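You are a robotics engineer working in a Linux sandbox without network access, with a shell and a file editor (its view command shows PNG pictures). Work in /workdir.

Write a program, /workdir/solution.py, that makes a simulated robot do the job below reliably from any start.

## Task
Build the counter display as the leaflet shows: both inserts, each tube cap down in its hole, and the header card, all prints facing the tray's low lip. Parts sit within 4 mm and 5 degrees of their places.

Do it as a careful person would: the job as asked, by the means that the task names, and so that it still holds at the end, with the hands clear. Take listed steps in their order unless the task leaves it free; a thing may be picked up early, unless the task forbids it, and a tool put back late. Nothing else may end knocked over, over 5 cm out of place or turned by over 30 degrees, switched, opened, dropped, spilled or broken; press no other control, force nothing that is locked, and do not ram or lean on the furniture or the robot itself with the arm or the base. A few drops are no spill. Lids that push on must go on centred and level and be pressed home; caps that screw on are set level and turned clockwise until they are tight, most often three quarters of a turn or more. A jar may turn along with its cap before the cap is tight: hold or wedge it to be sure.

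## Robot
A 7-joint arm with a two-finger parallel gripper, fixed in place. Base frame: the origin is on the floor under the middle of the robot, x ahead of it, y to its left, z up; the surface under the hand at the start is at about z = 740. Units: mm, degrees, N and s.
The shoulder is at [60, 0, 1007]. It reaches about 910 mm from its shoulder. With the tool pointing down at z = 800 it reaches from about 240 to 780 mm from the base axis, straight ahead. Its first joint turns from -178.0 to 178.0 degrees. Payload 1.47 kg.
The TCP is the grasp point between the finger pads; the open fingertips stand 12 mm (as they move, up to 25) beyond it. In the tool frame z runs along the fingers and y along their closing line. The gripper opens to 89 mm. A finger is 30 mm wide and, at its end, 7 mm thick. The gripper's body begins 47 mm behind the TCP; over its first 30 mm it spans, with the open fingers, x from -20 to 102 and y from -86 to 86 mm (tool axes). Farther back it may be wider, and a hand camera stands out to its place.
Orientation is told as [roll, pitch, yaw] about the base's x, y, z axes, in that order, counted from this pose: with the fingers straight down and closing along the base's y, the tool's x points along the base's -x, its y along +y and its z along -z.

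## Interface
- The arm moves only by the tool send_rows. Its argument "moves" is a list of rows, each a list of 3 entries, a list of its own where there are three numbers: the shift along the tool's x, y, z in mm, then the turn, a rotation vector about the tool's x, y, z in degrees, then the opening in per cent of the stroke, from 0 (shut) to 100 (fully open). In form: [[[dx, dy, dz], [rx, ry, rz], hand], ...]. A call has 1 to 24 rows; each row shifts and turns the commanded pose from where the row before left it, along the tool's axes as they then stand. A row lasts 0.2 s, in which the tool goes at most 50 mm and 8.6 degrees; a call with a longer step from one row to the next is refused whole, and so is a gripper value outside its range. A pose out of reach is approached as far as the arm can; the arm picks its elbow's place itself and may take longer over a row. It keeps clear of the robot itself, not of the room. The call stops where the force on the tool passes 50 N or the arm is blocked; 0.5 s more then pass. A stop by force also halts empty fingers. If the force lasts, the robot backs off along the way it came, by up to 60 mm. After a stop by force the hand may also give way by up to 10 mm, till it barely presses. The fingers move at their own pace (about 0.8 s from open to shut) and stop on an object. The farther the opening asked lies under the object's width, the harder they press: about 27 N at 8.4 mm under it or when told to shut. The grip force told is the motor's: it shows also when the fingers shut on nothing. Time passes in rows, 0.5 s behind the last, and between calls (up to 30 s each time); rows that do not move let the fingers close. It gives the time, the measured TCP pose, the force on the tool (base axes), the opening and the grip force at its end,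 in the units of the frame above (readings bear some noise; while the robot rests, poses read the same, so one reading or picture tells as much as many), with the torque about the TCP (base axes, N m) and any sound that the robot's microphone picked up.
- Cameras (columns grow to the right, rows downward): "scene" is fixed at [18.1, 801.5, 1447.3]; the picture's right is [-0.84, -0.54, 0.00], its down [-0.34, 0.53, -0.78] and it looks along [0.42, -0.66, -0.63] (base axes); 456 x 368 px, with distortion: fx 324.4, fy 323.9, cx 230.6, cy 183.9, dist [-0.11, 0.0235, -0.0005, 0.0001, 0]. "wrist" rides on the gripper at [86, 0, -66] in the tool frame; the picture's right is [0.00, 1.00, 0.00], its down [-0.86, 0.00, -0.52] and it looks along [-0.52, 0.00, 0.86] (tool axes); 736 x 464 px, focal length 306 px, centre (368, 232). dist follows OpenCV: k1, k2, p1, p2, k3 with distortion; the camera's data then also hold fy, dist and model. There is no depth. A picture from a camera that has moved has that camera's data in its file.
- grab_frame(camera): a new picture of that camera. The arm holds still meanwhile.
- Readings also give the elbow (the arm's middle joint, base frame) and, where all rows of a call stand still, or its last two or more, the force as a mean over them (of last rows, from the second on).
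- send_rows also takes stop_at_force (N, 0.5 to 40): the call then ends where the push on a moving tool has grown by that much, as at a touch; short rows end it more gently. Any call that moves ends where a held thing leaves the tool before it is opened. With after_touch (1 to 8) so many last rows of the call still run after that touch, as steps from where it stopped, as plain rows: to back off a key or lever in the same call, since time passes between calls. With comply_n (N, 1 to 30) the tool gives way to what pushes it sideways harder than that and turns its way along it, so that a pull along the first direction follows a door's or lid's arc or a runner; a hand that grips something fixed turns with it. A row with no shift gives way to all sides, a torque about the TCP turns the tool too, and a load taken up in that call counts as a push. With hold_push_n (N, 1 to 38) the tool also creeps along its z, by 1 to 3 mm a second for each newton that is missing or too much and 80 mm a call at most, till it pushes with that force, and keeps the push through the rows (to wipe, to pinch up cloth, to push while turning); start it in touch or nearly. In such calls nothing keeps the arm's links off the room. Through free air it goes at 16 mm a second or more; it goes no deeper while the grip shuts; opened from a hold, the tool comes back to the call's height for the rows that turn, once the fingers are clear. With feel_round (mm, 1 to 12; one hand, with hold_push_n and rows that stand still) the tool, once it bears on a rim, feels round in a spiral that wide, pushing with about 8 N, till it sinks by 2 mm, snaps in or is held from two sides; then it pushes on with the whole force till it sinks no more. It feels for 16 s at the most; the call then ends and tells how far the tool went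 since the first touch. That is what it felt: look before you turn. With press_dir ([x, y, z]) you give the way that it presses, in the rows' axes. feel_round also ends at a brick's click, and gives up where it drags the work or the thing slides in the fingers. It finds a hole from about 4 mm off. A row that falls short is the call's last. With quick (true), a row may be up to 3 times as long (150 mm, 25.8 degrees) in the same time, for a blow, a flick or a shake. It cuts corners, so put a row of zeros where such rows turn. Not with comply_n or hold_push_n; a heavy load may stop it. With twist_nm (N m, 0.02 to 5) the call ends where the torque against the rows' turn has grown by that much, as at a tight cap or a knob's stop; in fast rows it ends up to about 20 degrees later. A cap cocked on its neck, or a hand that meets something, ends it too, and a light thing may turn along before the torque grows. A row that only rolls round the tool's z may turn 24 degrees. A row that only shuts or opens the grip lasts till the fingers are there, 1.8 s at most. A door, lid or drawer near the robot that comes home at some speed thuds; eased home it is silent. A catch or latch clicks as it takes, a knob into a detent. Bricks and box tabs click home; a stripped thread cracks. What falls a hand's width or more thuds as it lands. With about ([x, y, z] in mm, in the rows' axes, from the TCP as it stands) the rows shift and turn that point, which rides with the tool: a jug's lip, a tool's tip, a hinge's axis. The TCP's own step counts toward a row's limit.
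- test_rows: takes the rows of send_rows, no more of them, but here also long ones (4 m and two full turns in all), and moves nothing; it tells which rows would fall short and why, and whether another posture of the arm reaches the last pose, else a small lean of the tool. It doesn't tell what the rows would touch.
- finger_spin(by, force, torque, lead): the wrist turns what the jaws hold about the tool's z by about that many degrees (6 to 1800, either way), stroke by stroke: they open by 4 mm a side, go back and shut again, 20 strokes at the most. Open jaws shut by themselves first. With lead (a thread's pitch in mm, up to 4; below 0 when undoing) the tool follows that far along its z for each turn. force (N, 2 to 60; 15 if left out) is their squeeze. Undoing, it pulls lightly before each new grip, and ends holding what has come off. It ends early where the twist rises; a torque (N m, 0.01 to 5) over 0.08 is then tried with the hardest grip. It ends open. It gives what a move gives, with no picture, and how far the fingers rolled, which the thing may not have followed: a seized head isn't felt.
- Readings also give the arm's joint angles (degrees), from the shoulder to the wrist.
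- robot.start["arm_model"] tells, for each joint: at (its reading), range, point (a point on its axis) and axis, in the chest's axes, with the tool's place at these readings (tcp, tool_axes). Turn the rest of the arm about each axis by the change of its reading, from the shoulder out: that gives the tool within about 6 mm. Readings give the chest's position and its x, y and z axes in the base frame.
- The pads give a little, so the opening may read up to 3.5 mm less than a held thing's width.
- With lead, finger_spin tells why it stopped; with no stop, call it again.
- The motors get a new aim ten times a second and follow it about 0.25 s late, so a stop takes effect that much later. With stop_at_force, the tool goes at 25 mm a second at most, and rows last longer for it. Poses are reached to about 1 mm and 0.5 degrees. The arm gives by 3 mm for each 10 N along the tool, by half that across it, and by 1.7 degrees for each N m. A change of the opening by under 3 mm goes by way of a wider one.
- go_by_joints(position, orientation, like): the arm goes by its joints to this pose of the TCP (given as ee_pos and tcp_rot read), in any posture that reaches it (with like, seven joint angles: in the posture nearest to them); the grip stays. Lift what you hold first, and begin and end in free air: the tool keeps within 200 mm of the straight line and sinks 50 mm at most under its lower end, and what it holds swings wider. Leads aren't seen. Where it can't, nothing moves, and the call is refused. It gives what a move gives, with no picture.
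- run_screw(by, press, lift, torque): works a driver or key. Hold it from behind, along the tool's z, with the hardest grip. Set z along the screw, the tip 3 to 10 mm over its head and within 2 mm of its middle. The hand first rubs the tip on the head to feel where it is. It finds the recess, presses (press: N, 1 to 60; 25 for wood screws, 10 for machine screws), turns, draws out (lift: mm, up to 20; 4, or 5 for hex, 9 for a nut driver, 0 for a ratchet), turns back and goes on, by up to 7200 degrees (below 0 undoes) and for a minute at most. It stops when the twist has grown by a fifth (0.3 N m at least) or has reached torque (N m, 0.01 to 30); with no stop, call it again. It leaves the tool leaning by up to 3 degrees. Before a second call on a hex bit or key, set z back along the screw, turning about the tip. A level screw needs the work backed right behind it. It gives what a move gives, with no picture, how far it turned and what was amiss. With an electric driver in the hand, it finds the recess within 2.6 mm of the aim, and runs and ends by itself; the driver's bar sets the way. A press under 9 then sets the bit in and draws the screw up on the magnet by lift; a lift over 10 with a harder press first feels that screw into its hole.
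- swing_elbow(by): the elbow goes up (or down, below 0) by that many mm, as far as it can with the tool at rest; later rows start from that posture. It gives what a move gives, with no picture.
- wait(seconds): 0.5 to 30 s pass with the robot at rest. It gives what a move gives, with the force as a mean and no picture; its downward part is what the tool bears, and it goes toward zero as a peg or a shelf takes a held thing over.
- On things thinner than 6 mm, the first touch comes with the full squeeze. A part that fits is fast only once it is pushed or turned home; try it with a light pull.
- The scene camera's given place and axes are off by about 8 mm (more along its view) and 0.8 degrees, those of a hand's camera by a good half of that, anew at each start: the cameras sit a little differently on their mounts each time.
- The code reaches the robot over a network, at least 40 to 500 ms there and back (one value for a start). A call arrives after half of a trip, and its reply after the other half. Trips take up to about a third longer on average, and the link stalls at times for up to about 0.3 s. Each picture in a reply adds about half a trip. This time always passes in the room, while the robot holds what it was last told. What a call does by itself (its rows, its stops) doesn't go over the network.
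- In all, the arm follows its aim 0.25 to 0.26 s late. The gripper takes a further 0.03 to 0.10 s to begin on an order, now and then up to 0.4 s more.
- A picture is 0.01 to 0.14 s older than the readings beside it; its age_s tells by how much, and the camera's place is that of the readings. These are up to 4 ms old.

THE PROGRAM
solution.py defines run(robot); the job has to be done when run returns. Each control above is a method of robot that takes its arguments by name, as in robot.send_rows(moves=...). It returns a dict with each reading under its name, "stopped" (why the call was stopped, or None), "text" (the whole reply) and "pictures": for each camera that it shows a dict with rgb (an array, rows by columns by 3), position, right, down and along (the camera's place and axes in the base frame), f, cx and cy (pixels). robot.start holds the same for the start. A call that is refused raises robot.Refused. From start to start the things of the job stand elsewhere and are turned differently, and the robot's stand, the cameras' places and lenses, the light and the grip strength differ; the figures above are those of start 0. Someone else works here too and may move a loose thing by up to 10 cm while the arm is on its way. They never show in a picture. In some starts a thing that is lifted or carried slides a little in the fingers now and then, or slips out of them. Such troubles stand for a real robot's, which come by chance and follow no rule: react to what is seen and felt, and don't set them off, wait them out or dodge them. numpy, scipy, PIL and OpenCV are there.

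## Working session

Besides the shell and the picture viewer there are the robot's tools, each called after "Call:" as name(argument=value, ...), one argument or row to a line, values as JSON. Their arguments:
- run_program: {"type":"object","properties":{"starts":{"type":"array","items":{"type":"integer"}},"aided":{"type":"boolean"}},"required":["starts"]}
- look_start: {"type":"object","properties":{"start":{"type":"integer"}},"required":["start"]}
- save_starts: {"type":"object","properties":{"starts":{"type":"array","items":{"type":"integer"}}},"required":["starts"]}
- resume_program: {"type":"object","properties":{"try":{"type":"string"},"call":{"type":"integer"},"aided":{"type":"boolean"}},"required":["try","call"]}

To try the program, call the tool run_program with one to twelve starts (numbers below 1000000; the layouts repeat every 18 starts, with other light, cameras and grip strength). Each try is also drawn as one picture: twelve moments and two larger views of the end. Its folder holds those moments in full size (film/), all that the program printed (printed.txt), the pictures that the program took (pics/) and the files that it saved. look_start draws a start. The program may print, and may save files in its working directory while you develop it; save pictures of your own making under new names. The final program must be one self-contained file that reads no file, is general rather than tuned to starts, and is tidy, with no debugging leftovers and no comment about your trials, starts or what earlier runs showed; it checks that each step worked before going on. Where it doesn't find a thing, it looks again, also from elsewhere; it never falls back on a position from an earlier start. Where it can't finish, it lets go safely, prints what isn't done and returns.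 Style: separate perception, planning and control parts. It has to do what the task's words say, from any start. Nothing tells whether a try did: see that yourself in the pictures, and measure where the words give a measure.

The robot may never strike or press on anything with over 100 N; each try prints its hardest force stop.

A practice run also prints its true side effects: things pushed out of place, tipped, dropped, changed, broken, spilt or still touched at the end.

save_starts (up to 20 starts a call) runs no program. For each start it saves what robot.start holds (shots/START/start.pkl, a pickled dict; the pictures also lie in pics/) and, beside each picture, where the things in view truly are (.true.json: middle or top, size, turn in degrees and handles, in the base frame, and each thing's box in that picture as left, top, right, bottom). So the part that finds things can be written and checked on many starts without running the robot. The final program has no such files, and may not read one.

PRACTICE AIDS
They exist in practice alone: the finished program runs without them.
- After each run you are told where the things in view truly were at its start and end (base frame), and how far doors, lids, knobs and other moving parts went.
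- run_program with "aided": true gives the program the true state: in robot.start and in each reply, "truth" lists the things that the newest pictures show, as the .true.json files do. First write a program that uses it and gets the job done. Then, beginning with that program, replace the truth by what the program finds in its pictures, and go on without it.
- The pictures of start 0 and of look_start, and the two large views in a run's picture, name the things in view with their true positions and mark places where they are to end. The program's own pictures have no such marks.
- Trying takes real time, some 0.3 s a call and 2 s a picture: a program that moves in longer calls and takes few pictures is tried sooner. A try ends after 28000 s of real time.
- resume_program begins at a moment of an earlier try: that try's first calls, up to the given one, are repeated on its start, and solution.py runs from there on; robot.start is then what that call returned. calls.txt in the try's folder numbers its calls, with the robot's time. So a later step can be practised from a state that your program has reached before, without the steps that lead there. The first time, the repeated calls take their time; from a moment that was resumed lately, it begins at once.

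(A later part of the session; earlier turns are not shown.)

```bash
cd /workdir; sed -n 305,372p dev/src/e_plan.py; cat dev/src/f_control.py
```

```text
    return [top_grasp(tube, side, 0, tilt, 0, 16, (5, 30, 22), 80 * (side != best_side))
            for side in (0, 180) for tilt in (0, 12, -12)]


def flank_grasp(tube, table, side, tilt, along, lean, cost):
    """A grasp of a lying tube by its flanks, with the fingers' lowest corner just over the table.

    side: 0 puts the camera over the crimp; along: how far from the tube's middle toward the crimp;
    tilt: over the tube's axis; lean: across it
    """
    axis = tube.pose[:3, 2]
    level = frame((*tube.middle[:2], table + 1.5), np.degrees(np.arctan2(axis[1], axis[0])))
    width = 2 * tube_section(TUBE_LENGTH / 2 + along)[0]
    opening = width + (12 if lean else 16)
    heel = np.copysign(FINGER_HALF_WIDTH, tilt)
    reach = FINGER_HALF_WIDTH * (1 if side == 0 else -1) - heel
    pose = (level @ frame((along, 0, 0), side)
            @ frame((-reach * np.cos(np.radians(tilt)), 0, (opening / 2 + 7) * np.sin(np.radians(abs(lean)))), roll=lean)
            @ hand((0, 0, 0), 0, tilt) @ frame((-heel, 0, -fingertip(width))))
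    return Grasp(pose, inverse(pose) @ tube.pose, width, opening, opening + 4, cost, "flanks")


def raising_grasps(tube, table):
    """Grasps from which a lying tube can be stood on its cap: the hand leans over the crimp."""
    return [flank_grasp(tube, table, 0, tilt, along, 0, 1.5 * (27 - tilt) + along)
            for tilt in (27, 21, 15, 9) for along in (2, 12)]


def shifting_grasps(tube, table, leans=(0, 10, -10)):
    """Grasps with which a lying tube can be laid elsewhere; they lean only where the tube is round."""
    return [flank_grasp(tube, table, side, tilt, along, lean, abs(tilt) + abs(along - 2) + 8 * abs(lean))
            for side in (0, 180) for tilt in (0, 15, -15, 30, -30, -45) for along in (2, -15, -30)
            for lean in leans if along == -30 or not lean]


def loose_grasps(tube):
    """Grasps across the axis of a tube, however it rests; upright ones, where the tube is round, come first."""
    grasps = []
    for yaw, slant in [(0, 0), *itertools.product(range(0, 360, 30), (15, 30, 45, 60))]:
        approach = -frame(yaw=yaw, pitch=slant)[:3, 2]
        if abs(approach @ tube.pose[:3, 2]) > 0.95:
            continue
        for side, height, depth in itertools.product((1, -1), (12, 25, 45, 70, 88), (10, 6)):
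            across = side * unit(np.cross(approach, tube.pose[:3, 2]))
            width, widest = (2 * np.linalg.norm(tube_section(height + np.array(both(span))).T * (across @ tube.pose[:3, :2]),
                                                axis=1).max() for span in (10, 25))
            pose = frame(placed(tube.pose, np.array([[0, 0, height]]))[0] + (depth - fingertip(width)) * approach)
            pose[:3, :3] = np.c_[np.cross(across, approach), across, approach]
            hold = inverse(pose) @ tube.pose
            if placed(hold, tube.shape.corners)[:, 2].min() > -40:
                cost = slant + 0.6 * abs(height - 25) + 5 * (10 - depth)
                grasps.append(Grasp(pose, hold, width, widest + 12, widest + 20, cost, "anyhow"))
    return grasps


class Planner:
    """Chooses grasps, places to set things down, and places to look from."""

    def __init__(self, kinematics, eye, things):
        self.kinematics, self.eye, self.things = kinematics, eye, things
        self.ground = None

    def mark_ground(self):
        """Takes the area among the things, as they stand now, as the part of the table that may be used."""
        feet = np.vstack([placed(thing.pose, thing.shape.corners) for thing in self.things])
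        self.ground = cv2.convexHull(feet[feet[:, 2] < self.eye.table + 60, :2].astype(np.float32))

    def space(self, width, load=None, hold=None, without=()):


# ======================================================================================
# Control
# ======================================================================================

TOOL_AT_ZERO = np.diag([-1.0, 1, -1, 1])
ROW_SHIFT, ROW_TURN, ROWS_PER_CALL = 42.0, 7.5, 24
TOUCH = 4.0


class Trouble(Exception):
    """A step did not go as planned."""


class Bump(Trouble):
    """The arm was stopped on a way that was taken to be free."""


class Unfinished(Exception):
    """The job can't go on."""


class Arm:
    """Moves the tool and the fingers, and checks that they get there."""

    def __init__(self, robot):
        self.robot, self.reading = robot, robot.start
        self.aim, self.opening = self.pose, min(self.width, STROKE)

    @property
    def pose(self):
        roll, pitch, yaw = self.reading["tcp_rot"]
        return frame(self.reading["ee_pos"], yaw, pitch, roll) @ TOOL_AT_ZERO

    @property
    def joints(self):
        return np.array(self.reading["joint angles"], float)

    @property
    def width(self):
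        return self.reading["width"]

    def rest(self):
        """Lets the arm come to rest, and gives the mean upward force on the tool."""
        self.reading = self.robot.wait(seconds=0.5)
        return self.reading["wrist_force"][2]

    def picture(self):
        self.rest()
        return self.robot.grab_frame(camera="wrist")["pictures"]["wrist"]

    def grip(self, opening):
        opening = float(np.clip(opening, 0, STROKE))
        if abs(opening - self.opening) > 0.5:
            self.opening = opening
            self._send([self.aim])

    def glide(self, goal):
        """Goes straight to a pose through free air."""
        if not self._send(self._line(goal, ROW_SHIFT / 2)):
            raise Bump("the arm was stopped")

    def probe(self, goal, step=5.0, force=TOUCH):
        """Goes straight and slowly to a pose, or till the tool touches something. Gives the distance left."""
        self._send(self._line(goal, step), stop_at_force=force)
        return apart(self.pose, goal)[0] if self.reading["stopped"] or apart(self.pose, goal)[0] > 5 else 0.0

    def drag(self, way):
        """Goes along a level way while the fingers press lightly on what is under them."""
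        self._send(self._line(shifted(self.aim, way), 6), hold_push_n=TOUCH)
        self.aim = self.pose

    def follow(self, kinematics, route):
        """Leads the tool along the way that it takes when the joints go evenly from posture to posture."""
        poses = []
        for start, end in zip(route, route[1:]):
            marks = kinematics.forward(np.linspace(start, end, 13))[0]
            pace = max(max(shift / ROW_SHIFT, turn / ROW_TURN) for shift, turn in map(apart, marks, marks[1:]))
            count = int(12 * pace) + 1
            shares = np.r_[0.3, np.arange(1, count), count - 0.3, count] / count
            poses += list(kinematics.forward(start + shares[:, None] * (end - start))[0])
        if not self._send([*self._line(poses[0], ROW_SHIFT), *poses[1:]]):
            raise Bump("the arm was stopped")
        self.settle(poses[-1], route[-1])

    def settle(self, goal, like=None):
        """Goes by the joints, which is more exact than by rows, to a pose that is near or in wide free air."""
        angles = Rotation.from_matrix((goal @ TOOL_AT_ZERO)[:3, :3]).as_euler("xyz", degrees=True)
        try:
            self.reading = self.robot.go_by_joints(position=goal[:3, 3].tolist(), orientation=angles.tolist(),
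                                                   like=(self.joints if like is None else like).tolist())
        except self.robot.Refused:
            self.glide(goal)
            return
        self.aim = self.pose if self.reading["stopped"] else goal
        if self.reading["stopped"]:
            raise Bump("the arm was stopped")

    def pinpoint(self, goal, mark, within):
        """Settles at a pose till a mark that rides with the tool is within some distances, along its x and y, of its place.

        Gives the mean upward force there.
        """
        riding, correction = inverse(goal) @ mark, np.zeros(3)
        for _ in range(6):
            self.settle(shifted(goal, correction))
            force = self.rest()
            error = (mark - self.pose @ riding)[:3, 3]
            if (np.abs(error @ mark[:3, :2]) < within).all():
                break
            correction += 0.6 * error
        return force

    def _line(self, goal, step):
        twist = twist_between(self.aim, goal)
        count = int(max(np.linalg.norm(twist[:3]) / step, np.linalg.norm(twist[3:]) / ROW_TURN)) + 1
        return [self.aim @ twisted(twist * share / count) for share in range(1, count + 1)]

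    def _send(self, poses, **options):
        """Sends the rows that lead through some poses. Tells whether the tool got to the last."""
        for first in range(0, len(poses), ROWS_PER_CALL):
            part = [self.aim, *poses[first:first + ROWS_PER_CALL]]
            rows = [[step[:3].tolist(), step[3:].tolist(), 100 * self.opening / STROKE]
                    for step in map(twist_between, part, part[1:])]
            self.reading = self.robot.send_rows(moves=rows, **options)
            distance, angle = apart(self.pose, part[-1])
            if self.reading["stopped"] or distance > 8 or angle > 3:
                self.aim = self.pose
                return False
            self.aim = part[-1]
        return True
```

```bash
cd /workdir; cat dev/src/g_scout.py
```

```text
SURVEY_HEIGHT = 360.0
SEARCH_TURNS = (0, 10, -10, 5)
PLENTY = 70


class Scout:
    """Leads the arm about, looks, and keeps track of where the things are."""

    def __init__(self, robot):
        self.arm = Arm(robot)
        self.eye = Eye(robot.start["pictures"]["wrist"], self.arm.pose)
        self.kinematics = Kinematics(np.add(robot.start["chest position"], robot.start["arm_model"]["point"][0]))
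        self.things, self.overview = [], []
        self.planner = Planner(self.kinematics, self.eye, self.things)
        self.move = None
        self.missed, self.lost, self.doubts = set(), collections.Counter(), []
        self.turns = collections.defaultdict(lambda: itertools.cycle(SEARCH_TURNS))

    def the(self, kind):
        return next(thing for thing in self.things if thing.kind == kind)

    def others(self, thing):
        return [other for other in self.things if other is not thing]

    def display(self):
        """The tray and the parts that are in it."""
        return [self.the("tray"), *[thing for thing in self.things if thing.rest == "built"]]

    # ---------------------------------------------------------------- getting about

    def space(self):
        if self.move is None:
            return self.planner.space(self.arm.opening)
        return self.planner.space(self.arm.width, self.move.thing, self.move.grasp.hold)

    def travel(self, joints):
        route = self.space().route(self.arm.joints, joints)
        if route is None:
            raise Trouble("there is no free way for the arm")
        self.arm.follow(self.kinematics, route)

    def rise(self):
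        height = self.eye.table + SURVEY_HEIGHT - self.arm.pose[2, 3]
        if height > 0:
            self.arm.glide(raised(self.arm.aim, height))

    # ---------------------------------------------------------------- looking

    def look(self):
        """Takes a picture, and notes the things that it shows to be gone from their places."""
        view = View(self.arm.picture(), self.arm.pose, self.eye)
        if self.move is not None:
            self.move.thing.pose = self.arm.pose @ self.move.grasp.hold
        if self.planner.ground is not None:
            self.missed |= {thing for thing in self.things if thing.kind in PARTS and thing not in self.lost
                            and self.eye.misses(view, thing, self.others(thing))}
        return view

    def look_at(self, point, distances, yaws, tilts):
        """A view of a point from the first free one of some sides, counted from straight outward; or None."""
        joints = self.planner.vantage(self.space(), point, distances, self.kinematics.azimuth(point) + np.array(yaws), tilts)
        if joints is None:
            return None
        self.travel(joints)
        return self.look()

    def look_around(self, point, turn=0):
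        """Wide views of a point: from above, from both sides and from the robot."""
        views = (self.look_at(point, (350, 400, 300, 460), np.add(yaws, turn), tilts)
                 for yaws, tilts in (((0, 30, -30), (-23, -10, -35)), ((80, 55, 110), (5, -8, -55)),
                                     ((-80, -55, -110), (5, -8, -55)), ((0, 30, -30), (-55, -45))))
        return [view for view in views if view is not None]

    def survey(self, turn):
        """Views of the whole table from high above it."""
        views = []
        for pose in self.planner.survey_poses(turn):
            if self.planner.ground is None:
                self.arm.settle(pose, self.kinematics.posture(pose))
            elif (joints := self.planner.first_free(self.space(), [raised(pose, up) for up in (0, 40, 80)])) is not None:
                self.travel(joints)
            else:
                continue
            views.append(self.look())
        return views

    # ---------------------------------------------------------------- the first measurements

    def take_stock(self):
        """Finds all parts, if need be from other angles."""
        self.rise()
        for turn in SEARCH_TURNS:
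            self.overview = self.survey(turn)
            self.things[:] = stock_of(self.eye, self.overview)
            lacking = PARTS - collections.Counter(thing.kind for thing in self.things)
            if not lacking:
                self.planner.mark_ground()
                return True
        raise Unfinished("could not find the " + ", the ".join(lacking))

    def touch_table(self):
        """Measures the height of the table with the fingertips."""
        arm = self.arm
        arm.grip(40)
        peg = Thing("pink tube", frame((*self.the("tray").middle[:2], self.eye.table)))
        for _, spot in self.planner.spots(peg, standing=True):
            station = self.planner.touch_station(spot.pose[:3, 3], self.kinematics.azimuth(spot.middle), arm.opening)
            if station is not None:
                self.travel(station.before)
                if arm.probe(raised(station.pose, 12)) or not arm.probe(raised(station.pose, -15), step=2.5, force=3):
                    raise self.blocked(spot)
                change = arm.pose[2, 3] - station.pose[2, 3]
                self.eye.table += change
                for thing in self.things:
                    thing.pose = raised(thing.pose, change)
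                arm.glide(raised(station.pose, 50))
                return True
        raise Unfinished("there is no free spot on the table")

    def blocked(self, spot):
        """Keeps clear, from now on, of a spot where the table was not felt."""
        self.things.append(Thing("obstacle", frame((*spot.middle[:2], self.eye.table))))
        return Bump("the table was not where it was expected")

    def calibrate(self):
        """Fits the camera's mount, the tray and the parts to the overview and to close views from all sides."""
        self.find_missed()
        tray, card, views = self.the("tray"), self.the("card"), list(self.overview)
        for yaws, tilts in (((0, 30, -30), (0, -15)), ((90, 70, 50), (-10, -25, 5)), ((-90, -70, -50), (-10, -25, 5)),
                            ((-145, 145, -125, 125), (-10, 5, 20))):
            views.append(self.look_at(tray.middle, (250, 290, 330, 380), yaws, tilts))
        views = masked([view for view in views if view], [thing for thing in self.things if thing.kind in ("leaflet", "card")])
        self.eye.calibrate(views, [thing for thing in self.things if thing.kind in PARTS and thing not in {card, *self.missed}],
                           self.things)
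        self.find_in(self.overview, card, area_around(card.middle, 20))
        return tray not in self.missed

    # ---------------------------------------------------------------- keeping track

    def refit(self, view, thing, freedom):
        """Corrects a resting thing's pose by a view. Tells whether the view bears it out."""
        starts = first_guesses(thing)
        fit = (self.eye.steady_fit if freedom is NESTED else self.eye.best_fit)(view, thing, freedom, starts, self.others(thing))
        if fit.share > thing.shape.sure:
            thing.pose = fit.thing.pose
            self.missed.discard(thing)
        return fit.share > thing.shape.sure

    def expect(self, view, thing):
        """Corrects the pose of a loose thing.

        One view is not enough for a thing that is off the table; that has been measured from several sides.
        """
        off_table = thing.rest == "askew" or (thing.is_tube and thing.rest == "upright" and thing.pose[2, 3] > self.eye.table + 8)
        if not off_table and not self.refit(view, thing, resting_freedom(thing)):
            self.doubt(thing)

    def doubt(self, thing):
        """Has a thing sought that a view does not show, unless that was done for this very view and it was there."""
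        poses = (thing.pose, self.arm.pose)
        if not any(all(apart(*pair)[0] < 8 for pair in zip(poses, earlier)) for earlier in self.doubts):
            self.doubts.append(poses)
            self.missed.add(thing)
            raise Trouble(f"the {thing.kind} is not where it was")

    def track_display(self, view, shifts=((0, 0),)):
        """Corrects the display by a view: as a whole, then the tray and the inserts each a little.

        Tells whether the view shows it.
        """
        tray, *built = parts = self.display()
        whole = replace(tray, riders=tuple(part.at(inverse(tray.pose) @ part.pose) for part in built))
        fit = self.eye.steady_fit(view, whole, ON_TABLE, [(x, y, 0, 0, 0, 0) for x, y in shifts],
                                  [thing for thing in self.things if thing not in parts])
        if fit.share < tray.shape.sure and (fit.share < SUPPORTED or fit.count < PLENTY):
            return False
        for part in parts:
            part.pose = fit.thing.pose @ inverse(whole.pose) @ part.pose
        for part in parts:
            if part is tray or part.kind in INSERT_HEIGHTS:
                self.refit(view, part, NESTED)
        self.missed.discard(tray)
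        return True

    def expect_display(self, view):
        if not self.track_display(view):
            self.doubt(self.the("tray"))

    def find(self, thing):
        """Looks for a thing that is not where it was: around that place from several sides, then everywhere."""
        point, turn = np.r_[thing.middle[:2], self.eye.table + 30], next(self.turns[thing])
        views = self.look_around(point, 3 * turn)
        if thing.kind == "tray" and len(self.display()) > 1:
            around = list(itertools.product(range(-100, 101, 20), repeat=2))
            return any(self.track_display(view, around) for view in views)
        if np.linalg.norm(self.the("tray").middle - point) < 200 and thing.kind != "tray":
            any(map(self.track_display, views))
        return (self.find_in(views, thing, area_around(point, 190))
                or self.find_in(self.survey(turn), thing, WORK_AREA))

    def find_in(self, views, thing, area):
        """Tells whether some views show a thing in an area, and if so notes how it rests there.

        A tube whose print can't be seen counts as askew: it has to be laid out in the open first.
        """
        for found in sightings(self.eye, views, thing.kind, area, self.others(thing), thing.shape.rests):
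            thing.pose, thing.rest = found.pose, found.rest
            if thing.kind == "card":
                self.the("block").pose = block_of(thing).pose
            elif thing.is_tube and thing.rest != "askew" and print_side(views, thing, self.others(thing)) <= 0:
                thing.rest = thing.rest if self.find_print(thing) else "askew"
            return True
        return False

    def find_print(self, tube):
        """Looks at a tube's faces, which are alike from its end, till one tells where the print is."""
        along, others = heading(tube.pose) - self.kinematics.azimuth(tube.middle), self.others(tube)
        for yaw in sorted(wrapped(along + np.array([90, -90, 60, -60, 120, -120])), key=abs):
            view = self.look_at(tube.middle, (220, 280, 340), [yaw], (20, 35, 10) if tube.rest == "upright" else (-23, -10))
            fit = view and self.eye.fit([view], tube, ON_TABLE, others)
            if fit and fit.share > tube.shape.sure and (side := print_side([view], fit.thing, others)):
                tube.pose = tube.pose @ frame(yaw=180 * (side < 0))
                return True
        return False

    def find_missed(self):
        """Seeks the missed things; those that don't turn up are lost till they are needed."""
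        while self.missed:
            thing = min(self.missed, key=self.things.index)
            if self.find(thing):
                del self.lost[thing]
            else:
                self.lost[thing] += 1
            self.missed.discard(thing)
```

```bash
cd /workdir; cat dev/src/h_job.py; cat dev/debug.py
```

```text
# ======================================================================================
# The job
# ======================================================================================

ATTEMPTS, SQUEEZE, SLIDE = 24, 10.0, 12.0
ENTRY_OFFSETS = ((0, 0), (0, 0), (1, 0), (-1, 0), (0, 1), (0, -1))
SLOT_OFFSETS = [(0, across) for across in (0, 0.6, -0.6, 0, 1.2, -1.2, 1.8, -1.8)]


class Job(Scout):
    """Leads through the steps."""

    def __init__(self, robot):
        super().__init__(robot)
        self.places = []

    def build(self):
        self.persist("find all parts", self.take_stock)
        self.persist("feel the table", self.touch_table)
        self.persist("measure the tray", self.calibrate)
        self.places = display_places(self.planner, self.the("tray"), {kind: self.the(kind) for kind in INSERT_HEIGHTS})
        self.persist("make room for the display", self.make_room)
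        for place in self.places:
            self.fill(place)

    def fill(self, place):
        self.persist(f"place the {place.kind}", lambda: self.advance(place))
        place.done = True

    def undone(self):
        return [place.kind for place in self.places if not place.done] or ["everything"]

    def withdraw(self):
        """Sets down what is still held, and lifts the hand clear."""
        arm = self.arm
        try:
            self.persist("set the part down", self.put_away)
        except Unfinished:
            arm.probe(raised(arm.pose, self.eye.table - arm.pose[2, 3]))
            arm.grip(arm.width + 20)
        arm.probe(raised(arm.pose, max(20, self.eye.table + SURVEY_HEIGHT - arm.pose[2, 3])), step=15, force=10)

    def put_away(self):
        if self.move is not None:
            self.aim([])
            self.set_down()
        return True

    def persist(self, purpose, step):
        """Repeats a step till it tells that its purpose is met, and backs out of any trouble on the way."""
        trouble = None
        for _ in range(ATTEMPTS):
            try:
                if trouble is not None:
                    self.back_out(trouble)
                    trouble = None
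                if step():
                    return
            except Trouble as latest:
                trouble = latest
        raise Unfinished(f"could not {purpose}" + (f": {trouble}" if trouble else ""))

    def back_out(self, trouble):
        """Lifts the hand clear and notes what has left it. Frees it if things have to be sought, as after a bump."""
        arm = self.arm
        arm.rest()
        dropped = self.move is not None and not self.holds()
        if dropped:
            thing, self.move = self.move.thing, None
            self.miss(thing, arm.pose)
            if thing.kind == "card" and np.linalg.norm((thing.middle - self.places[-1].pose[:3, 3])[:2]) < CARD_WIDTH / 2:
                self.places[-1].part, thing.pose, thing.rest = thing, self.places[-1].pose, "built"
                self.missed.discard(thing)
        if arm.pose[2, 3] < self.eye.table + 200:
            arm.probe(raised(arm.pose, 50))
        bumped = isinstance(trouble, Bump) and not dropped and self.planner.ground is not None
        if (bumped or self.missed) and self.move is not None and self.move.thing.kind != "card":
            self.put_away()
        if bumped and self.move is None:
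            self.survey(0)

    def miss(self, thing, near):
        """Notes that a thing has got away near a pose, and has to be sought on the table."""
        thing.rest = next(iter(thing.shape.rests))
        thing.pose = frame((*near[:2, 3], self.eye.table), heading(thing.pose)) @ thing.shape.rests[thing.rest].pose
        self.missed.add(thing)

    # ---------------------------------------------------------------- choosing moves

    def make_room(self):
        """Lays a tube aside that could not be taken any more once the display has grown. Tells if there is none."""
        self.find_missed()
        if self.move is None:
            display = finished_display(self.planner, self.the("tray"))
            moves = (self.planner.clearing_move(thing, display) for thing in self.things if thing.is_tube)
            move = next(filter(None, moves), None)
            if move is None:
                return True
            self.take(move)
        self.aim([(0, self.move.target)])
        self.set_down()
        return False

    def advance(self, place):
        """Makes the next move of a part toward its place, or to where it can get another grasp. Tells if it is there."""
        self.find_missed()
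        if self.move is None and self.adopt(place):
            return self.confirm(place)
        if self.move is None:
            self.take(self.choose(place))
        target = self.move.target
        goals = sorted(place.goals(), key=lambda goal: apart(goal[1].pose, target.pose)[1])
        self.aim(goals if target.rest == "built" else [(0, target)])
        if self.move.target.rest == "built":
            self.seat(place)
            return self.confirm(place)
        self.set_down()
        return False

    def adopt(self, place):
        """Tells whether a place has its part; an insert may have dropped into it."""
        for insert in (thing for thing in self.things if thing.kind == place.kind and thing.kind in INSERT_HEIGHTS):
            if any(np.less(apart(goal.pose, insert.pose), (5, 6)).all() for _, goal in place.goals()):
                place.part, insert.pose, insert.rest = insert, place.pose, "built"
        return place.part is not None

    def choose(self, place):
        """The next move of the handiest part for a place."""
        parts = [thing for thing in self.things if thing.kind == place.kind and thing.rest != "built"]
        parts.sort(key=lambda thing: np.linalg.norm(thing.middle - self.arm.pose[:3, 3]) + 1000 * (thing.rest == "lying"))
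        moves = (self.planner.next_move(part, place.goals()) for part in parts if part not in self.lost)
        move = next(filter(None, moves), None)
        if move is not None:
            return move
        lost = {part for part in parts if 0 < self.lost[part] < len(SEARCH_TURNS)}
        if lost:
            self.missed |= lost
            raise Trouble("it is lost")
        for tube in (part for part in parts if part.is_tube and part not in self.lost):
            if (station := self.planner.dragging(tube)) is not None:
                self.drag(tube, station)
                raise Trouble("there is no room to take it")
        raise Unfinished(f"there is no {place.kind} that can be found and taken")

    def drag(self, tube, station):
        arm = self.arm
        arm.grip(0)
        self.travel(station.before)
        self.miss(tube, shifted(station.pose, station.way))
        arm.probe(raised(station.pose, -8), force=3)
        arm.drag(station.way)

    def aim(self, targets):
        """Sends the held thing to the first of some targets that can be reached, or else back onto the table."""
        move = self.planner.redirected(self.move, itertools.chain(targets, self.planner.resting_places(self.move)))
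        if move is None:
            raise Unfinished(f"there is no place for the {self.move.thing.kind}")
        self.move = move

    # ---------------------------------------------------------------- taking and setting down

    def take(self, move):
        """Picks a thing up, after a last look at it."""
        arm, thing, grasp = self.arm, move.thing, move.grasp
        arm.grip(grasp.opening)
        self.travel(move.pick.before)
        self.expect(self.look(), thing)
        pose = thing.pose @ inverse(move.origin.pose) @ grasp.pose
        if apart(pose, grasp.pose)[0] > 8:
            raise Trouble(f"the {thing.kind} has shifted")
        arm.settle(shifted(pose, 0.7 * move.pick.way))
        if not arm.probe(raised(pose, 2)):
            arm.settle(pose)
            arm.grip(0 if grasp.style == "anyhow" else grasp.width - SQUEEZE)
        as_planned = grasp.style == "anyhow" or abs(arm.width - grasp.width) < 3.5
        if not as_planned or arm.opening > grasp.width or not self.holds():
            arm.grip(grasp.opening)
            self.missed.add(thing)
            raise Trouble(f"the fingers missed the {thing.kind}")
        self.move, move.origin, thing.rest = move, thing.at(thing.pose), "held"
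        self.missed.discard(thing)
        arm.glide(shifted(pose, move.pick.way))
        if thing.kind in INSERT_HEIGHTS:
            self.measure_hold(self.look())

    def holds(self):
        """Whether something is between the fingers."""
        return self.arm.width > self.arm.opening + 1.5

    def measure_hold(self, view):
        """Corrects by a view how the thing sits in the fingers. Tells whether the view shows it there."""
        thing, grasp = self.move.thing, self.move.grasp
        if not self.holds():
            raise Trouble(f"the {thing.kind} has left the fingers")
        freedom = HANGING if thing.kind == "card" else DANGLING if thing.is_tube and grasp.style == "top" else BETWEEN_PADS
        pinch = self.arm.pose @ frame((0, 0, fingertip(grasp.width) - 5))
        fit = self.eye.best_fit(view, thing, freedom, [np.zeros(6)], pivot=pinch)
        if fit.share < 0.7:
            shifts = np.linspace(-60, 60, 9) if thing.kind in INSERT_HEIGHTS else (-10, 0, 10)
            starts = [(x, 0, 0, 0, tilt, 0) for x in shifts for tilt in np.linspace(-24, 24, 7)]
            starts += [(*(-slide * grasp.hold[:3, 2]), 0, tilt, 0) for slide in (12, 24, 36, 48) for tilt in (-12, 0, 12)
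                       if grasp.style != "top"]
            other = self.eye.best_fit(view, thing, freedom, starts, pivot=pinch)
            fit = other if other.share > fit.share + 0.1 else fit
        if fit.share > thing.shape.sure:
            thing.pose, grasp.hold = fit.thing.pose, inverse(self.arm.pose) @ fit.thing.pose
        return fit.share > thing.shape.sure

    def tool_pose(self, target):
        """The tool pose that puts the held thing at a target; it must be near the one for which the way was planned."""
        pose = target.pose @ inverse(self.move.grasp.hold)
        distance, angle = apart(target.pose, self.move.target.pose)
        sway = apart(self.move.put.pose @ self.move.grasp.hold, self.move.target.pose)[1]
        if distance > 8 or angle + sway > 4:
            raise Trouble(f"the way of the {target.kind} has changed")
        return pose

    def set_down(self):
        """Lowers the held thing till it touches the table. One that is to stand is measured first."""
        arm, move = self.arm, self.move
        self.travel(move.put.before)
        measured = move.target.rest == "upright" and self.measure_hold(self.look())
        pose = self.tool_pose(move.target) if measured else move.put.pose
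        arm.settle(raised(pose, max(12, arm.pose[2, 3] - pose[2, 3])))
        felt = not arm.probe(raised(pose, 10)) and arm.probe(raised(pose, -10), step=2.5, force=3)
        if not self.holds():
            raise Trouble(f"the {move.thing.kind} has left the fingers")
        if not felt and (measured or move.thing.kind == "card"):
            raise self.blocked(move.target)
        self.let_go(move.target, move.put.way)
        if not felt or move.target.rest == "askew":
            self.miss(move.thing, pose)

    def let_go(self, target, way):
        thing = self.move.thing
        self.arm.grip(self.move.grasp.release)
        thing.pose, thing.rest, self.move = target.pose, target.rest, None
        self.arm.glide(shifted(self.arm.aim, way))

    # ---------------------------------------------------------------- seating

    def seat(self, place):
        """Lowers the held part into its place, and tries again beside it where it meets the rim."""
        arm, move, is_card = self.arm, self.move, place.kind == "card"
        enter = {"tall insert": self.enter_well, "low insert": self.enter_tipped,
                 "card": self.enter_slot}.get(place.kind, self.enter_hole)
        hover = shifted(move.put.pose, move.put.way - 7 * place.pose[:3, 1] * is_card)
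        self.travel(move.put.before)
        for across in SLOT_OFFSETS if is_card else ENTRY_OFFSETS:
            if apart(arm.aim, hover)[0] > 3:
                arm.glide(raised(arm.aim, hover[2, 3] - arm.aim[2, 3]))
                arm.settle(hover)
            view = self.look()
            if not self.measure_hold(view) and not is_card:
                break
            self.expect_display(view)
            target = min((goal for _, goal in place.goals()), key=lambda goal: apart(goal.pose, move.target.pose)[1])
            if enter(place, shifted(self.tool_pose(target), place.pose[:3, :2] @ across)):
                place.part = move.thing
                self.let_go(place.goals()[0][1], move.put.way)
                return
            if place.kind not in INSERT_HEIGHTS:
                self.feel_hang(place)
        self.aim([])
        raise Trouble("it does not go in")

    def feel_hang(self, place):
        """Learns how low the held part hangs in the fingers from where it has met the rim or the floor."""
        grasp = self.move.grasp
        part = self.arm.pose @ grasp.hold
        lowest = placed(part, self.move.thing.shape.corners)[:, 2].min()
        error = min(place.pose[2, 3] + np.array([0, place.depth]) - lowest, key=abs)
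        if abs(error) < 10:
            grasp.hold = inverse(self.arm.pose) @ raised(part, error)

    def dips(self, entry, within, mark=None):
        """Leads the tool down to a pose at which the held part, or a mark on it, is just over a rim, and then just past it.

        Tells whether nothing was in the way.
        """
        arm = self.arm
        arm.settle(raised(entry, max(6, arm.pose[2, 3] - entry[2, 3])))
        if arm.probe(entry):
            return False
        free = arm.pinpoint(entry, entry @ self.move.grasp.hold if mark is None else mark, within)
        arm.settle(raised(arm.aim, -4.5))
        return arm.rest() - free < 2.4

    def bottoms(self, pose, early=3.0):
        """Pushes down. Tells whether the tool comes to rest at about a pose, or at most so much earlier."""
        return -3 < self.arm.probe(raised(pose, -7), step=3, force=3) - 7 < early

    def enter_well(self, place, pose):
        """The tall insert goes down a little ahead of its place, clear of the wall behind it, and then back."""
        ahead = shifted(pose, -4 * place.pose[:3, 1])
        if not self.dips(raised(ahead, place.depth + 2), (0.4, 1)) or self.arm.probe(raised(ahead, 4)) > 4:
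            return False
        self.arm.settle(raised(pose, 4))
        return self.bottoms(pose)

    def enter_tipped(self, place, pose):
        """The low insert goes down as far as the fingers allow, and nudges the tall one home to get room at the lip."""
        arm, back = self.arm, place.pose[:3, 1]
        parting = self.planner.parting(self.move.thing, pose, self.move.grasp)
        if parting is None:
            return False
        ahead, home, loose = (shifted(parting.pose, distance * back) for distance in (-1.5, 3.1, 2.3))
        arm.settle(shifted(ahead, parting.way), parting.before)
        if arm.probe(ahead) > 2:
            return False
        arm.settle(home)
        arm.pinpoint(loose, loose @ self.move.grasp.hold, (0.4, 0.5))
        return True

    def enter_hole(self, place, pose):
        """A tube goes straight down."""
        return self.dips(raised(pose, place.depth + 2), (0.4, 0.4)) and self.bottoms(pose, SLIDE)

    def enter_slot(self, place, pose):
        """The card goes in with the lower corner on the camera's side first, and is set level in the slot."""
        arm, hold = self.arm, self.move.grasp.hold
        corner = pose @ leading_corner(hold)
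        along = corner[:3, 0]
        start = (0, 0, place.depth + 1.5) - 4 * along
        if not self.dips(shifted(tipped(pose, hold, CARD_TIP), start), (1, 0.2), shifted(corner, start)):
            return False
        arm.settle(shifted(arm.aim, 5 * along))
        if arm.probe(raised(arm.aim, -12), step=3):
            return False
        arm.settle(raised(pose, place.depth - 12))
        return self.bottoms(pose, SLIDE)

    def confirm(self, place):
        """Tells whether a part that was let go sits in its place. One that does not has to be sought."""
        part = place.part
        seated = part.kind != "low insert" or self.press_home(part)
        view = self.look()
        self.expect_display(view)
        if part.kind == "card":
            seated = self.refit(view, part, IN_SLOT) or any(self.refit(other, part, IN_SLOT) for other in self.look_around(part.middle))
        else:
            seated &= fills_hole(view, part) if part.is_tube else self.refit(view, part, NESTED)
        if not seated:
            place.part = None
            self.miss(part, place.pose)
        return seated

    def press_home(self, insert):
        """Presses on an insert's top with the fingertips. Tells whether it feels flat on the tray's floor."""
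        self.arm.grip(20)
        top = insert.pose[:3, 3] + INSERT_HEIGHTS[insert.kind] * UP
        yaws = sorted(heading(insert.pose) + np.array([0, 180]), key=lambda yaw: abs(wrapped(yaw - heading(self.arm.pose))))
        station = next(filter(None, (self.planner.touch_station(top, yaw, self.arm.opening) for yaw in yaws)), None)
        if station is None:
            return True
        self.travel(station.before)
        flat = self.bottoms(station.pose)
        self.arm.glide(raised(station.pose, 60))
        return flat


def run(robot):
    job = Job(robot)
    try:
        job.build()
    except Unfinished as reason:
        print(f"Stopped: {reason}. Not done: {', '.join(job.undone())}.")
    job.withdraw()


# ---- development logging (not part of the final program)
import pickle, time, traceback
np.set_printoptions(precision=1, suppress=True, linewidth=200)
NAMES={'display tray':'tray','tall display insert':'tall insert','low display insert':'low insert','header card':'card','body cream travel tube':'cream tube','foot balm travel tube':'pink tube','hand cream travel tube':'green tube','display leaflet':'leaflet','slotted block':'block'}
class Spy:
    def __init__(s,r): s.r=r; s.start=r.start; s.Refused=r.Refused; s.n=0; s.t=0; s.truth=[]; s.job=None; s.k=0; s.seen={}
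    def __getattr__(s,name):
        def call(**kw):
            s.n+=1
            try: r=getattr(s.r,name)(**kw)
            except s.r.Refused as e: log('   REFUSED',name,str(e)[:80]); raise
            s.t=r.get('time_s',s.t)
            if r.get('stopped'): log('   stop:',r['stopped'][:(34 if 'as was asked' in r['stopped'] else 200)],r['ee_pos'],r['wrist_force'],r['torque'],'w',r['width'])
            if 'thud' in r['text'] or 'sound' in r['text'] or 'heard' in r['text']: log('   SOUND',[l for l in r['text'].split('\n') if 'thud' in l or 'sound' in l or 'heard' in l])
            if name=='grab_frame':
                t=r.get('truth') or []; s.truth=[dict(x,kind=NAMES.get(x['name'],x['name'])) for x in (t['things'] if isinstance(t,dict) else t)]
                J=s.job; p=dict(r['pictures']['wrist']); p['png']=cv2.imencode('.png',p.pop('rgb'))[1]
                pickle.dump({'pic':p,'truth':s.truth,'tool':J.arm.pose,'width':J.arm.width,'mount':J.eye.mount,'given':J.eye.given,'table':J.eye.table,'grey':J.eye.grey,'things':[(x.kind,x.pose,x.rest) for x in J.things],'hold':J.move.grasp.hold if J.move else None,'sideways':bool(J.move and J.move.grasp.style!='top'),'call':s.n},open('p%03d.pkl'%s.k,'wb')); s.k+=1
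            return r
        return call
SPY=None
def log(*a): print('%4d %5.0f'%(SPY.n,SPY.t),*a,flush=True)
def off(th):
    m=th.middle; c=[t for t in SPY.truth if t['kind']==th.kind]
    if not c: return '-'
    t=min(c,key=lambda t:np.linalg.norm(t['centre']-m)); dy=wrapped(heading(th.pose)-t['yaw'])
    if 'insert' in th.kind: dy=(dy+90)%180-90
    return 'err %s tilt %s'%(np.r_[m-t['centre'],dy],t.get('tilt'))
def wrap(cls,name,before=None,after=None):
    f=getattr(cls,name,None)
    if f is None: return
    def g(self,*a,**k):
        c=before(self,*a,**k) if before else None
        r=f(self,*a,**k)
        if after: after(self,r,c,*a,**k)
        return r
    setattr(cls,name,g)
LAST={}
for _n in('best_fit','steady_fit'): wrap(Eye,_n,after=lambda s,r,c,v,t,*a,**k:(LAST.update(share=r.share),t.riders and s.steady_fit.__name__ and LAST.update(whole=(r.count,round(r.share,2)))))
wrap(Job,'track_display',before=lambda s,*a:s.the('tray').pose,after=lambda s,r,c,*a:log('  display p%03d'%(SPY.k-1),r,LAST.pop('whole',''),'moved',(s.the('tray').pose-c)[:2,3],*[off(t).split(' tilt')[0][4:] for t in s.display()[:3]]))
wrap(Job,'drag',before=lambda s,t,st:log('DRAG',t.kind,t.middle,st.way))
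wrap(Eye,'calibrate',after=lambda s,r,c,*a,**k:log('calibrated',np.round(twist_between(np.eye(4),s.mount),2).tolist(),'table %.1f'%s.table))
def dump(s,p):
    k=s.places.index(p) if False else [i for i,q in enumerate(s.places) if q is p][0]
    log('=== FILL',k,p.kind,p.offset[:3,3])
    st={k_:v for k_,v in SPY.start.items() if k_ in('chest position','arm_model')}
    pickle.dump(dict(k=k,start=st,given=s.eye.given,mount=s.eye.mount,table=s.eye.table,grey=s.eye.grey,ground=s.planner.ground,things=[(x.kind,x.pose,x.rest) for x in s.things],
        places=[(q.kind,s.things.index(q.base),q.offset,q.depth,s.things.index(q.part) if q.part else None) for q in s.places],aim=s.arm.aim,opening=s.arm.opening,reading={a:b for a,b in s.arm.reading.items() if a not in('pictures','truth')}),open('state%d.pk'%k,'wb'))
wrap(Job,'fill',before=dump)
wrap(Job,'find',before=lambda s,t,*a:log('FIND',t.kind,t.middle),after=lambda s,r,c,t,*a:log('  found',r,t.rest,t.middle,off(t)))
wrap(Job,'take',before=lambda s,m:log('take',m.thing.kind,m.thing.rest,m.thing.middle,'->',m.target.rest,m.target.middle,m.grasp.style,'cost %d/%d/%d'%(m.grasp.cost,m.pick.cost,m.put.cost)),after=lambda s,r,c,m:log('  took w',s.arm.width))
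wrap(Job,'refit',before=lambda s,v,t,*a,**k:t.pose,after=lambda s,r,c,v,t,*a,**k:(a[0] is not NESTED or (not r and t.kind!='tray')) and log('  refit p%03d'%(SPY.k-1),t.kind,r,'%.2f'%LAST['share'],'moved',np.r_[(t.pose-c)[:2,3],wrapped(heading(t.pose)-heading(c))],off(t)))
wrap(Job,'measure_hold',before=lambda s,*a,**k:s.move.grasp.hold,after=lambda s,r,c,*a,**k:s.move and log('  hold p%03d'%(SPY.k-1),r,'%.2f'%LAST['share'],twist_between(c,s.move.grasp.hold),off(s.move.thing),'w',s.arm.width))
for _n in ('enter_well','enter_hole','enter_slot','enter_tipped'): wrap(Job,_n,after=lambda s,r,c,p,pose,*a,**k:log('  enter',r,'at',twist_between(pose,s.arm.pose)[:3]*[1,1,-1],s.arm.reading['wrist_force'],s.arm.reading['torque']))
wrap(Job,'dips',after=lambda s,r,c,entry,within,mark=None:log('  dips',r,twist_between(m:=(entry@s.move.grasp.hold if mark is None else mark),s.arm.pose@inverse(entry)@m)[:3],'n',SPY.n-c,s.arm.reading['wrist_force'],s.arm.reading['torque']),before=lambda s,*a:SPY.n)
wrap(Job,'bottoms',after=lambda s,r,c,pose,*a:log('  bottoms',r,'%.1f'%(s.arm.pose[2,3]-pose[2,3])))
wrap(Job,'confirm',after=lambda s,r,c,p:log('  confirm',r,p.part and off(p.part)))
wrap(Job,'look',before=lambda s:set(s.missed),after=lambda s,r,c:s.missed-c and log('  MISSED p%03d'%(SPY.k-1),[(t.kind,t.middle.round()) for t in s.missed-c]))
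wrap(Arm,'_send',after=lambda s,r,c,poses,**k:(not r and not s.reading['stopped']) and log('  SHORT',len(poses),[np.round(apart(s.pose,p)[0]) for p in poses][-30:],s.joints,s.reading['text'][:300]))
_init=Trouble.__init__
def _tinit(s,*a): log('  TROUBLE',*a); _init(s,*a)
Trouble.__init__=_tinit
_jinit=Job.__init__
def _ji(s,r): _jinit(s,r); r.job=s
Job.__init__=_ji
DROPS={}
_seat=Job.seat
def _dseat(s,place):
    k=[i for i,q in enumerate(s.places) if q is place][0]
    if DROPS.get(k):
        d=DROPS[k].pop(0); a=s.arm; s.travel(s.move.put.before); R=s.the('tray').pose[:3,:3]
        log('=== DROP',k,d)
        if d[2]>0: a.glide(raised(a.aim,d[2]))
        a.glide(shifted(a.aim,R@(d[0],d[1],0)))
        if d[2]<0: a.glide(raised(a.aim,d[2]))
        o=a.opening; a.grip(a.width+12); a.rest(); a.glide(raised(a.aim,25)); a.grip(o)
        s.arm.picture(); th=s.move.thing; P=s.the('tray').pose
        log('  fell',[(placed(inverse(P),np.array([t['centre']],float))[0].round().tolist(),round(wrapped(t['yaw']-heading(P))),t.get('tilt')) for t in SPY.truth if t['kind']==th.kind and not any(np.linalg.norm(o.middle-t['centre'])<6 for o in s.others(th))])
        raise Bump('dropped')
    return _seat(s,place)
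Job.seat=_dseat
_run=run
RESUME=None
def resumed(r):
    d=pickle.load(open(RESUME,'rb')); r.start={**d['reading'],**d['start'],'pictures':{'wrist':dict(position=[0,0,0],right=[1,0,0],down=[0,1,0],along=[0,0,1])}}
    J=Job(r); J.eye.given,J.eye.mount,J.eye.table,J.eye.grey=d['given'],d['mount'],d['table'],d['grey']; J.planner.ground=d['ground']
    J.things[:]=[Thing(t[0],t[1],'upright' if t[0]=='tray' else t[2]) for t in d['things']]; J.arm.aim,J.arm.opening=d['aim'],d['opening']
    J.places=[Place(a,J.things[b],c,e,None if f is None else J.things[f]) for a,b,c,e,f in d['places']]
    try:
        for p in J.places[d['k']:RESUME_END]: J.fill(p)
    except Unfinished as e: print('Stopped',e)
    J.withdraw()
def endcheck():
    T=SPY.truth; tr=[t for t in T if t['kind']=='tray']
    if not tr: return 'no truth'
    P=frame((*tr[0]['centre'][:2],740),tr[0]['yaw']); want=[('card',(0,SLOT_MIDDLE,104))]
    for k,y in INSERT_PLACES.items():
        want+=[(k,(0,y,4+INSERT_HEIGHTS[k]/2))]+[(c+' tube',(x,y,4+INSERT_HEIGHTS[k]-18+50)) for c,x in zip(TUBE_ROWS[k],HOLE_XS)]
    out=[]
    for k,p in want:
        p=placed(P,np.array([p],float))[0]; c=[t for t in T if t['kind']==k]
        if not c: out.append((99,99,99)); continue
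        t=min(c,key=lambda t:np.linalg.norm(t['centre']-p)); dy=wrapped(t['yaw']-tr[0]['yaw'])
        if 'insert' in k: dy=(dy+90)%180-90
        out.append((np.linalg.norm(t['centre']-p),abs(dy),t.get('tilt',0)))
    out=np.array(out); return 'END card %s rest %s'%(out[0].round(1).tolist(),out[1:].max(0).round(1).tolist())
def run(robot):
    global SPY
    SPY=Spy(robot); t0=time.time()
    import sys, io, contextlib
    with open('log.txt','w') as f:
        with contextlib.redirect_stdout(f):
            try: (resumed if RESUME else _run)(SPY)
            except Exception: traceback.print_exc(file=f); err=traceback.format_exc().strip().split('\n')[-1]
            else: err=''
    L=open('log.txt').read(); print([l for l in L.split('\n') if l.startswith('Stopped')],'troubles',L.count('TROUBLE'),'finds',L.count('FIND'),'misfits',L.count('enter False'))
    print('calls',SPY.n,'pics',SPY.k,'sim %.0f real %.0f cpu %.0f'%(SPY.t,time.time()-t0,time.process_time()),err,endcheck())
```

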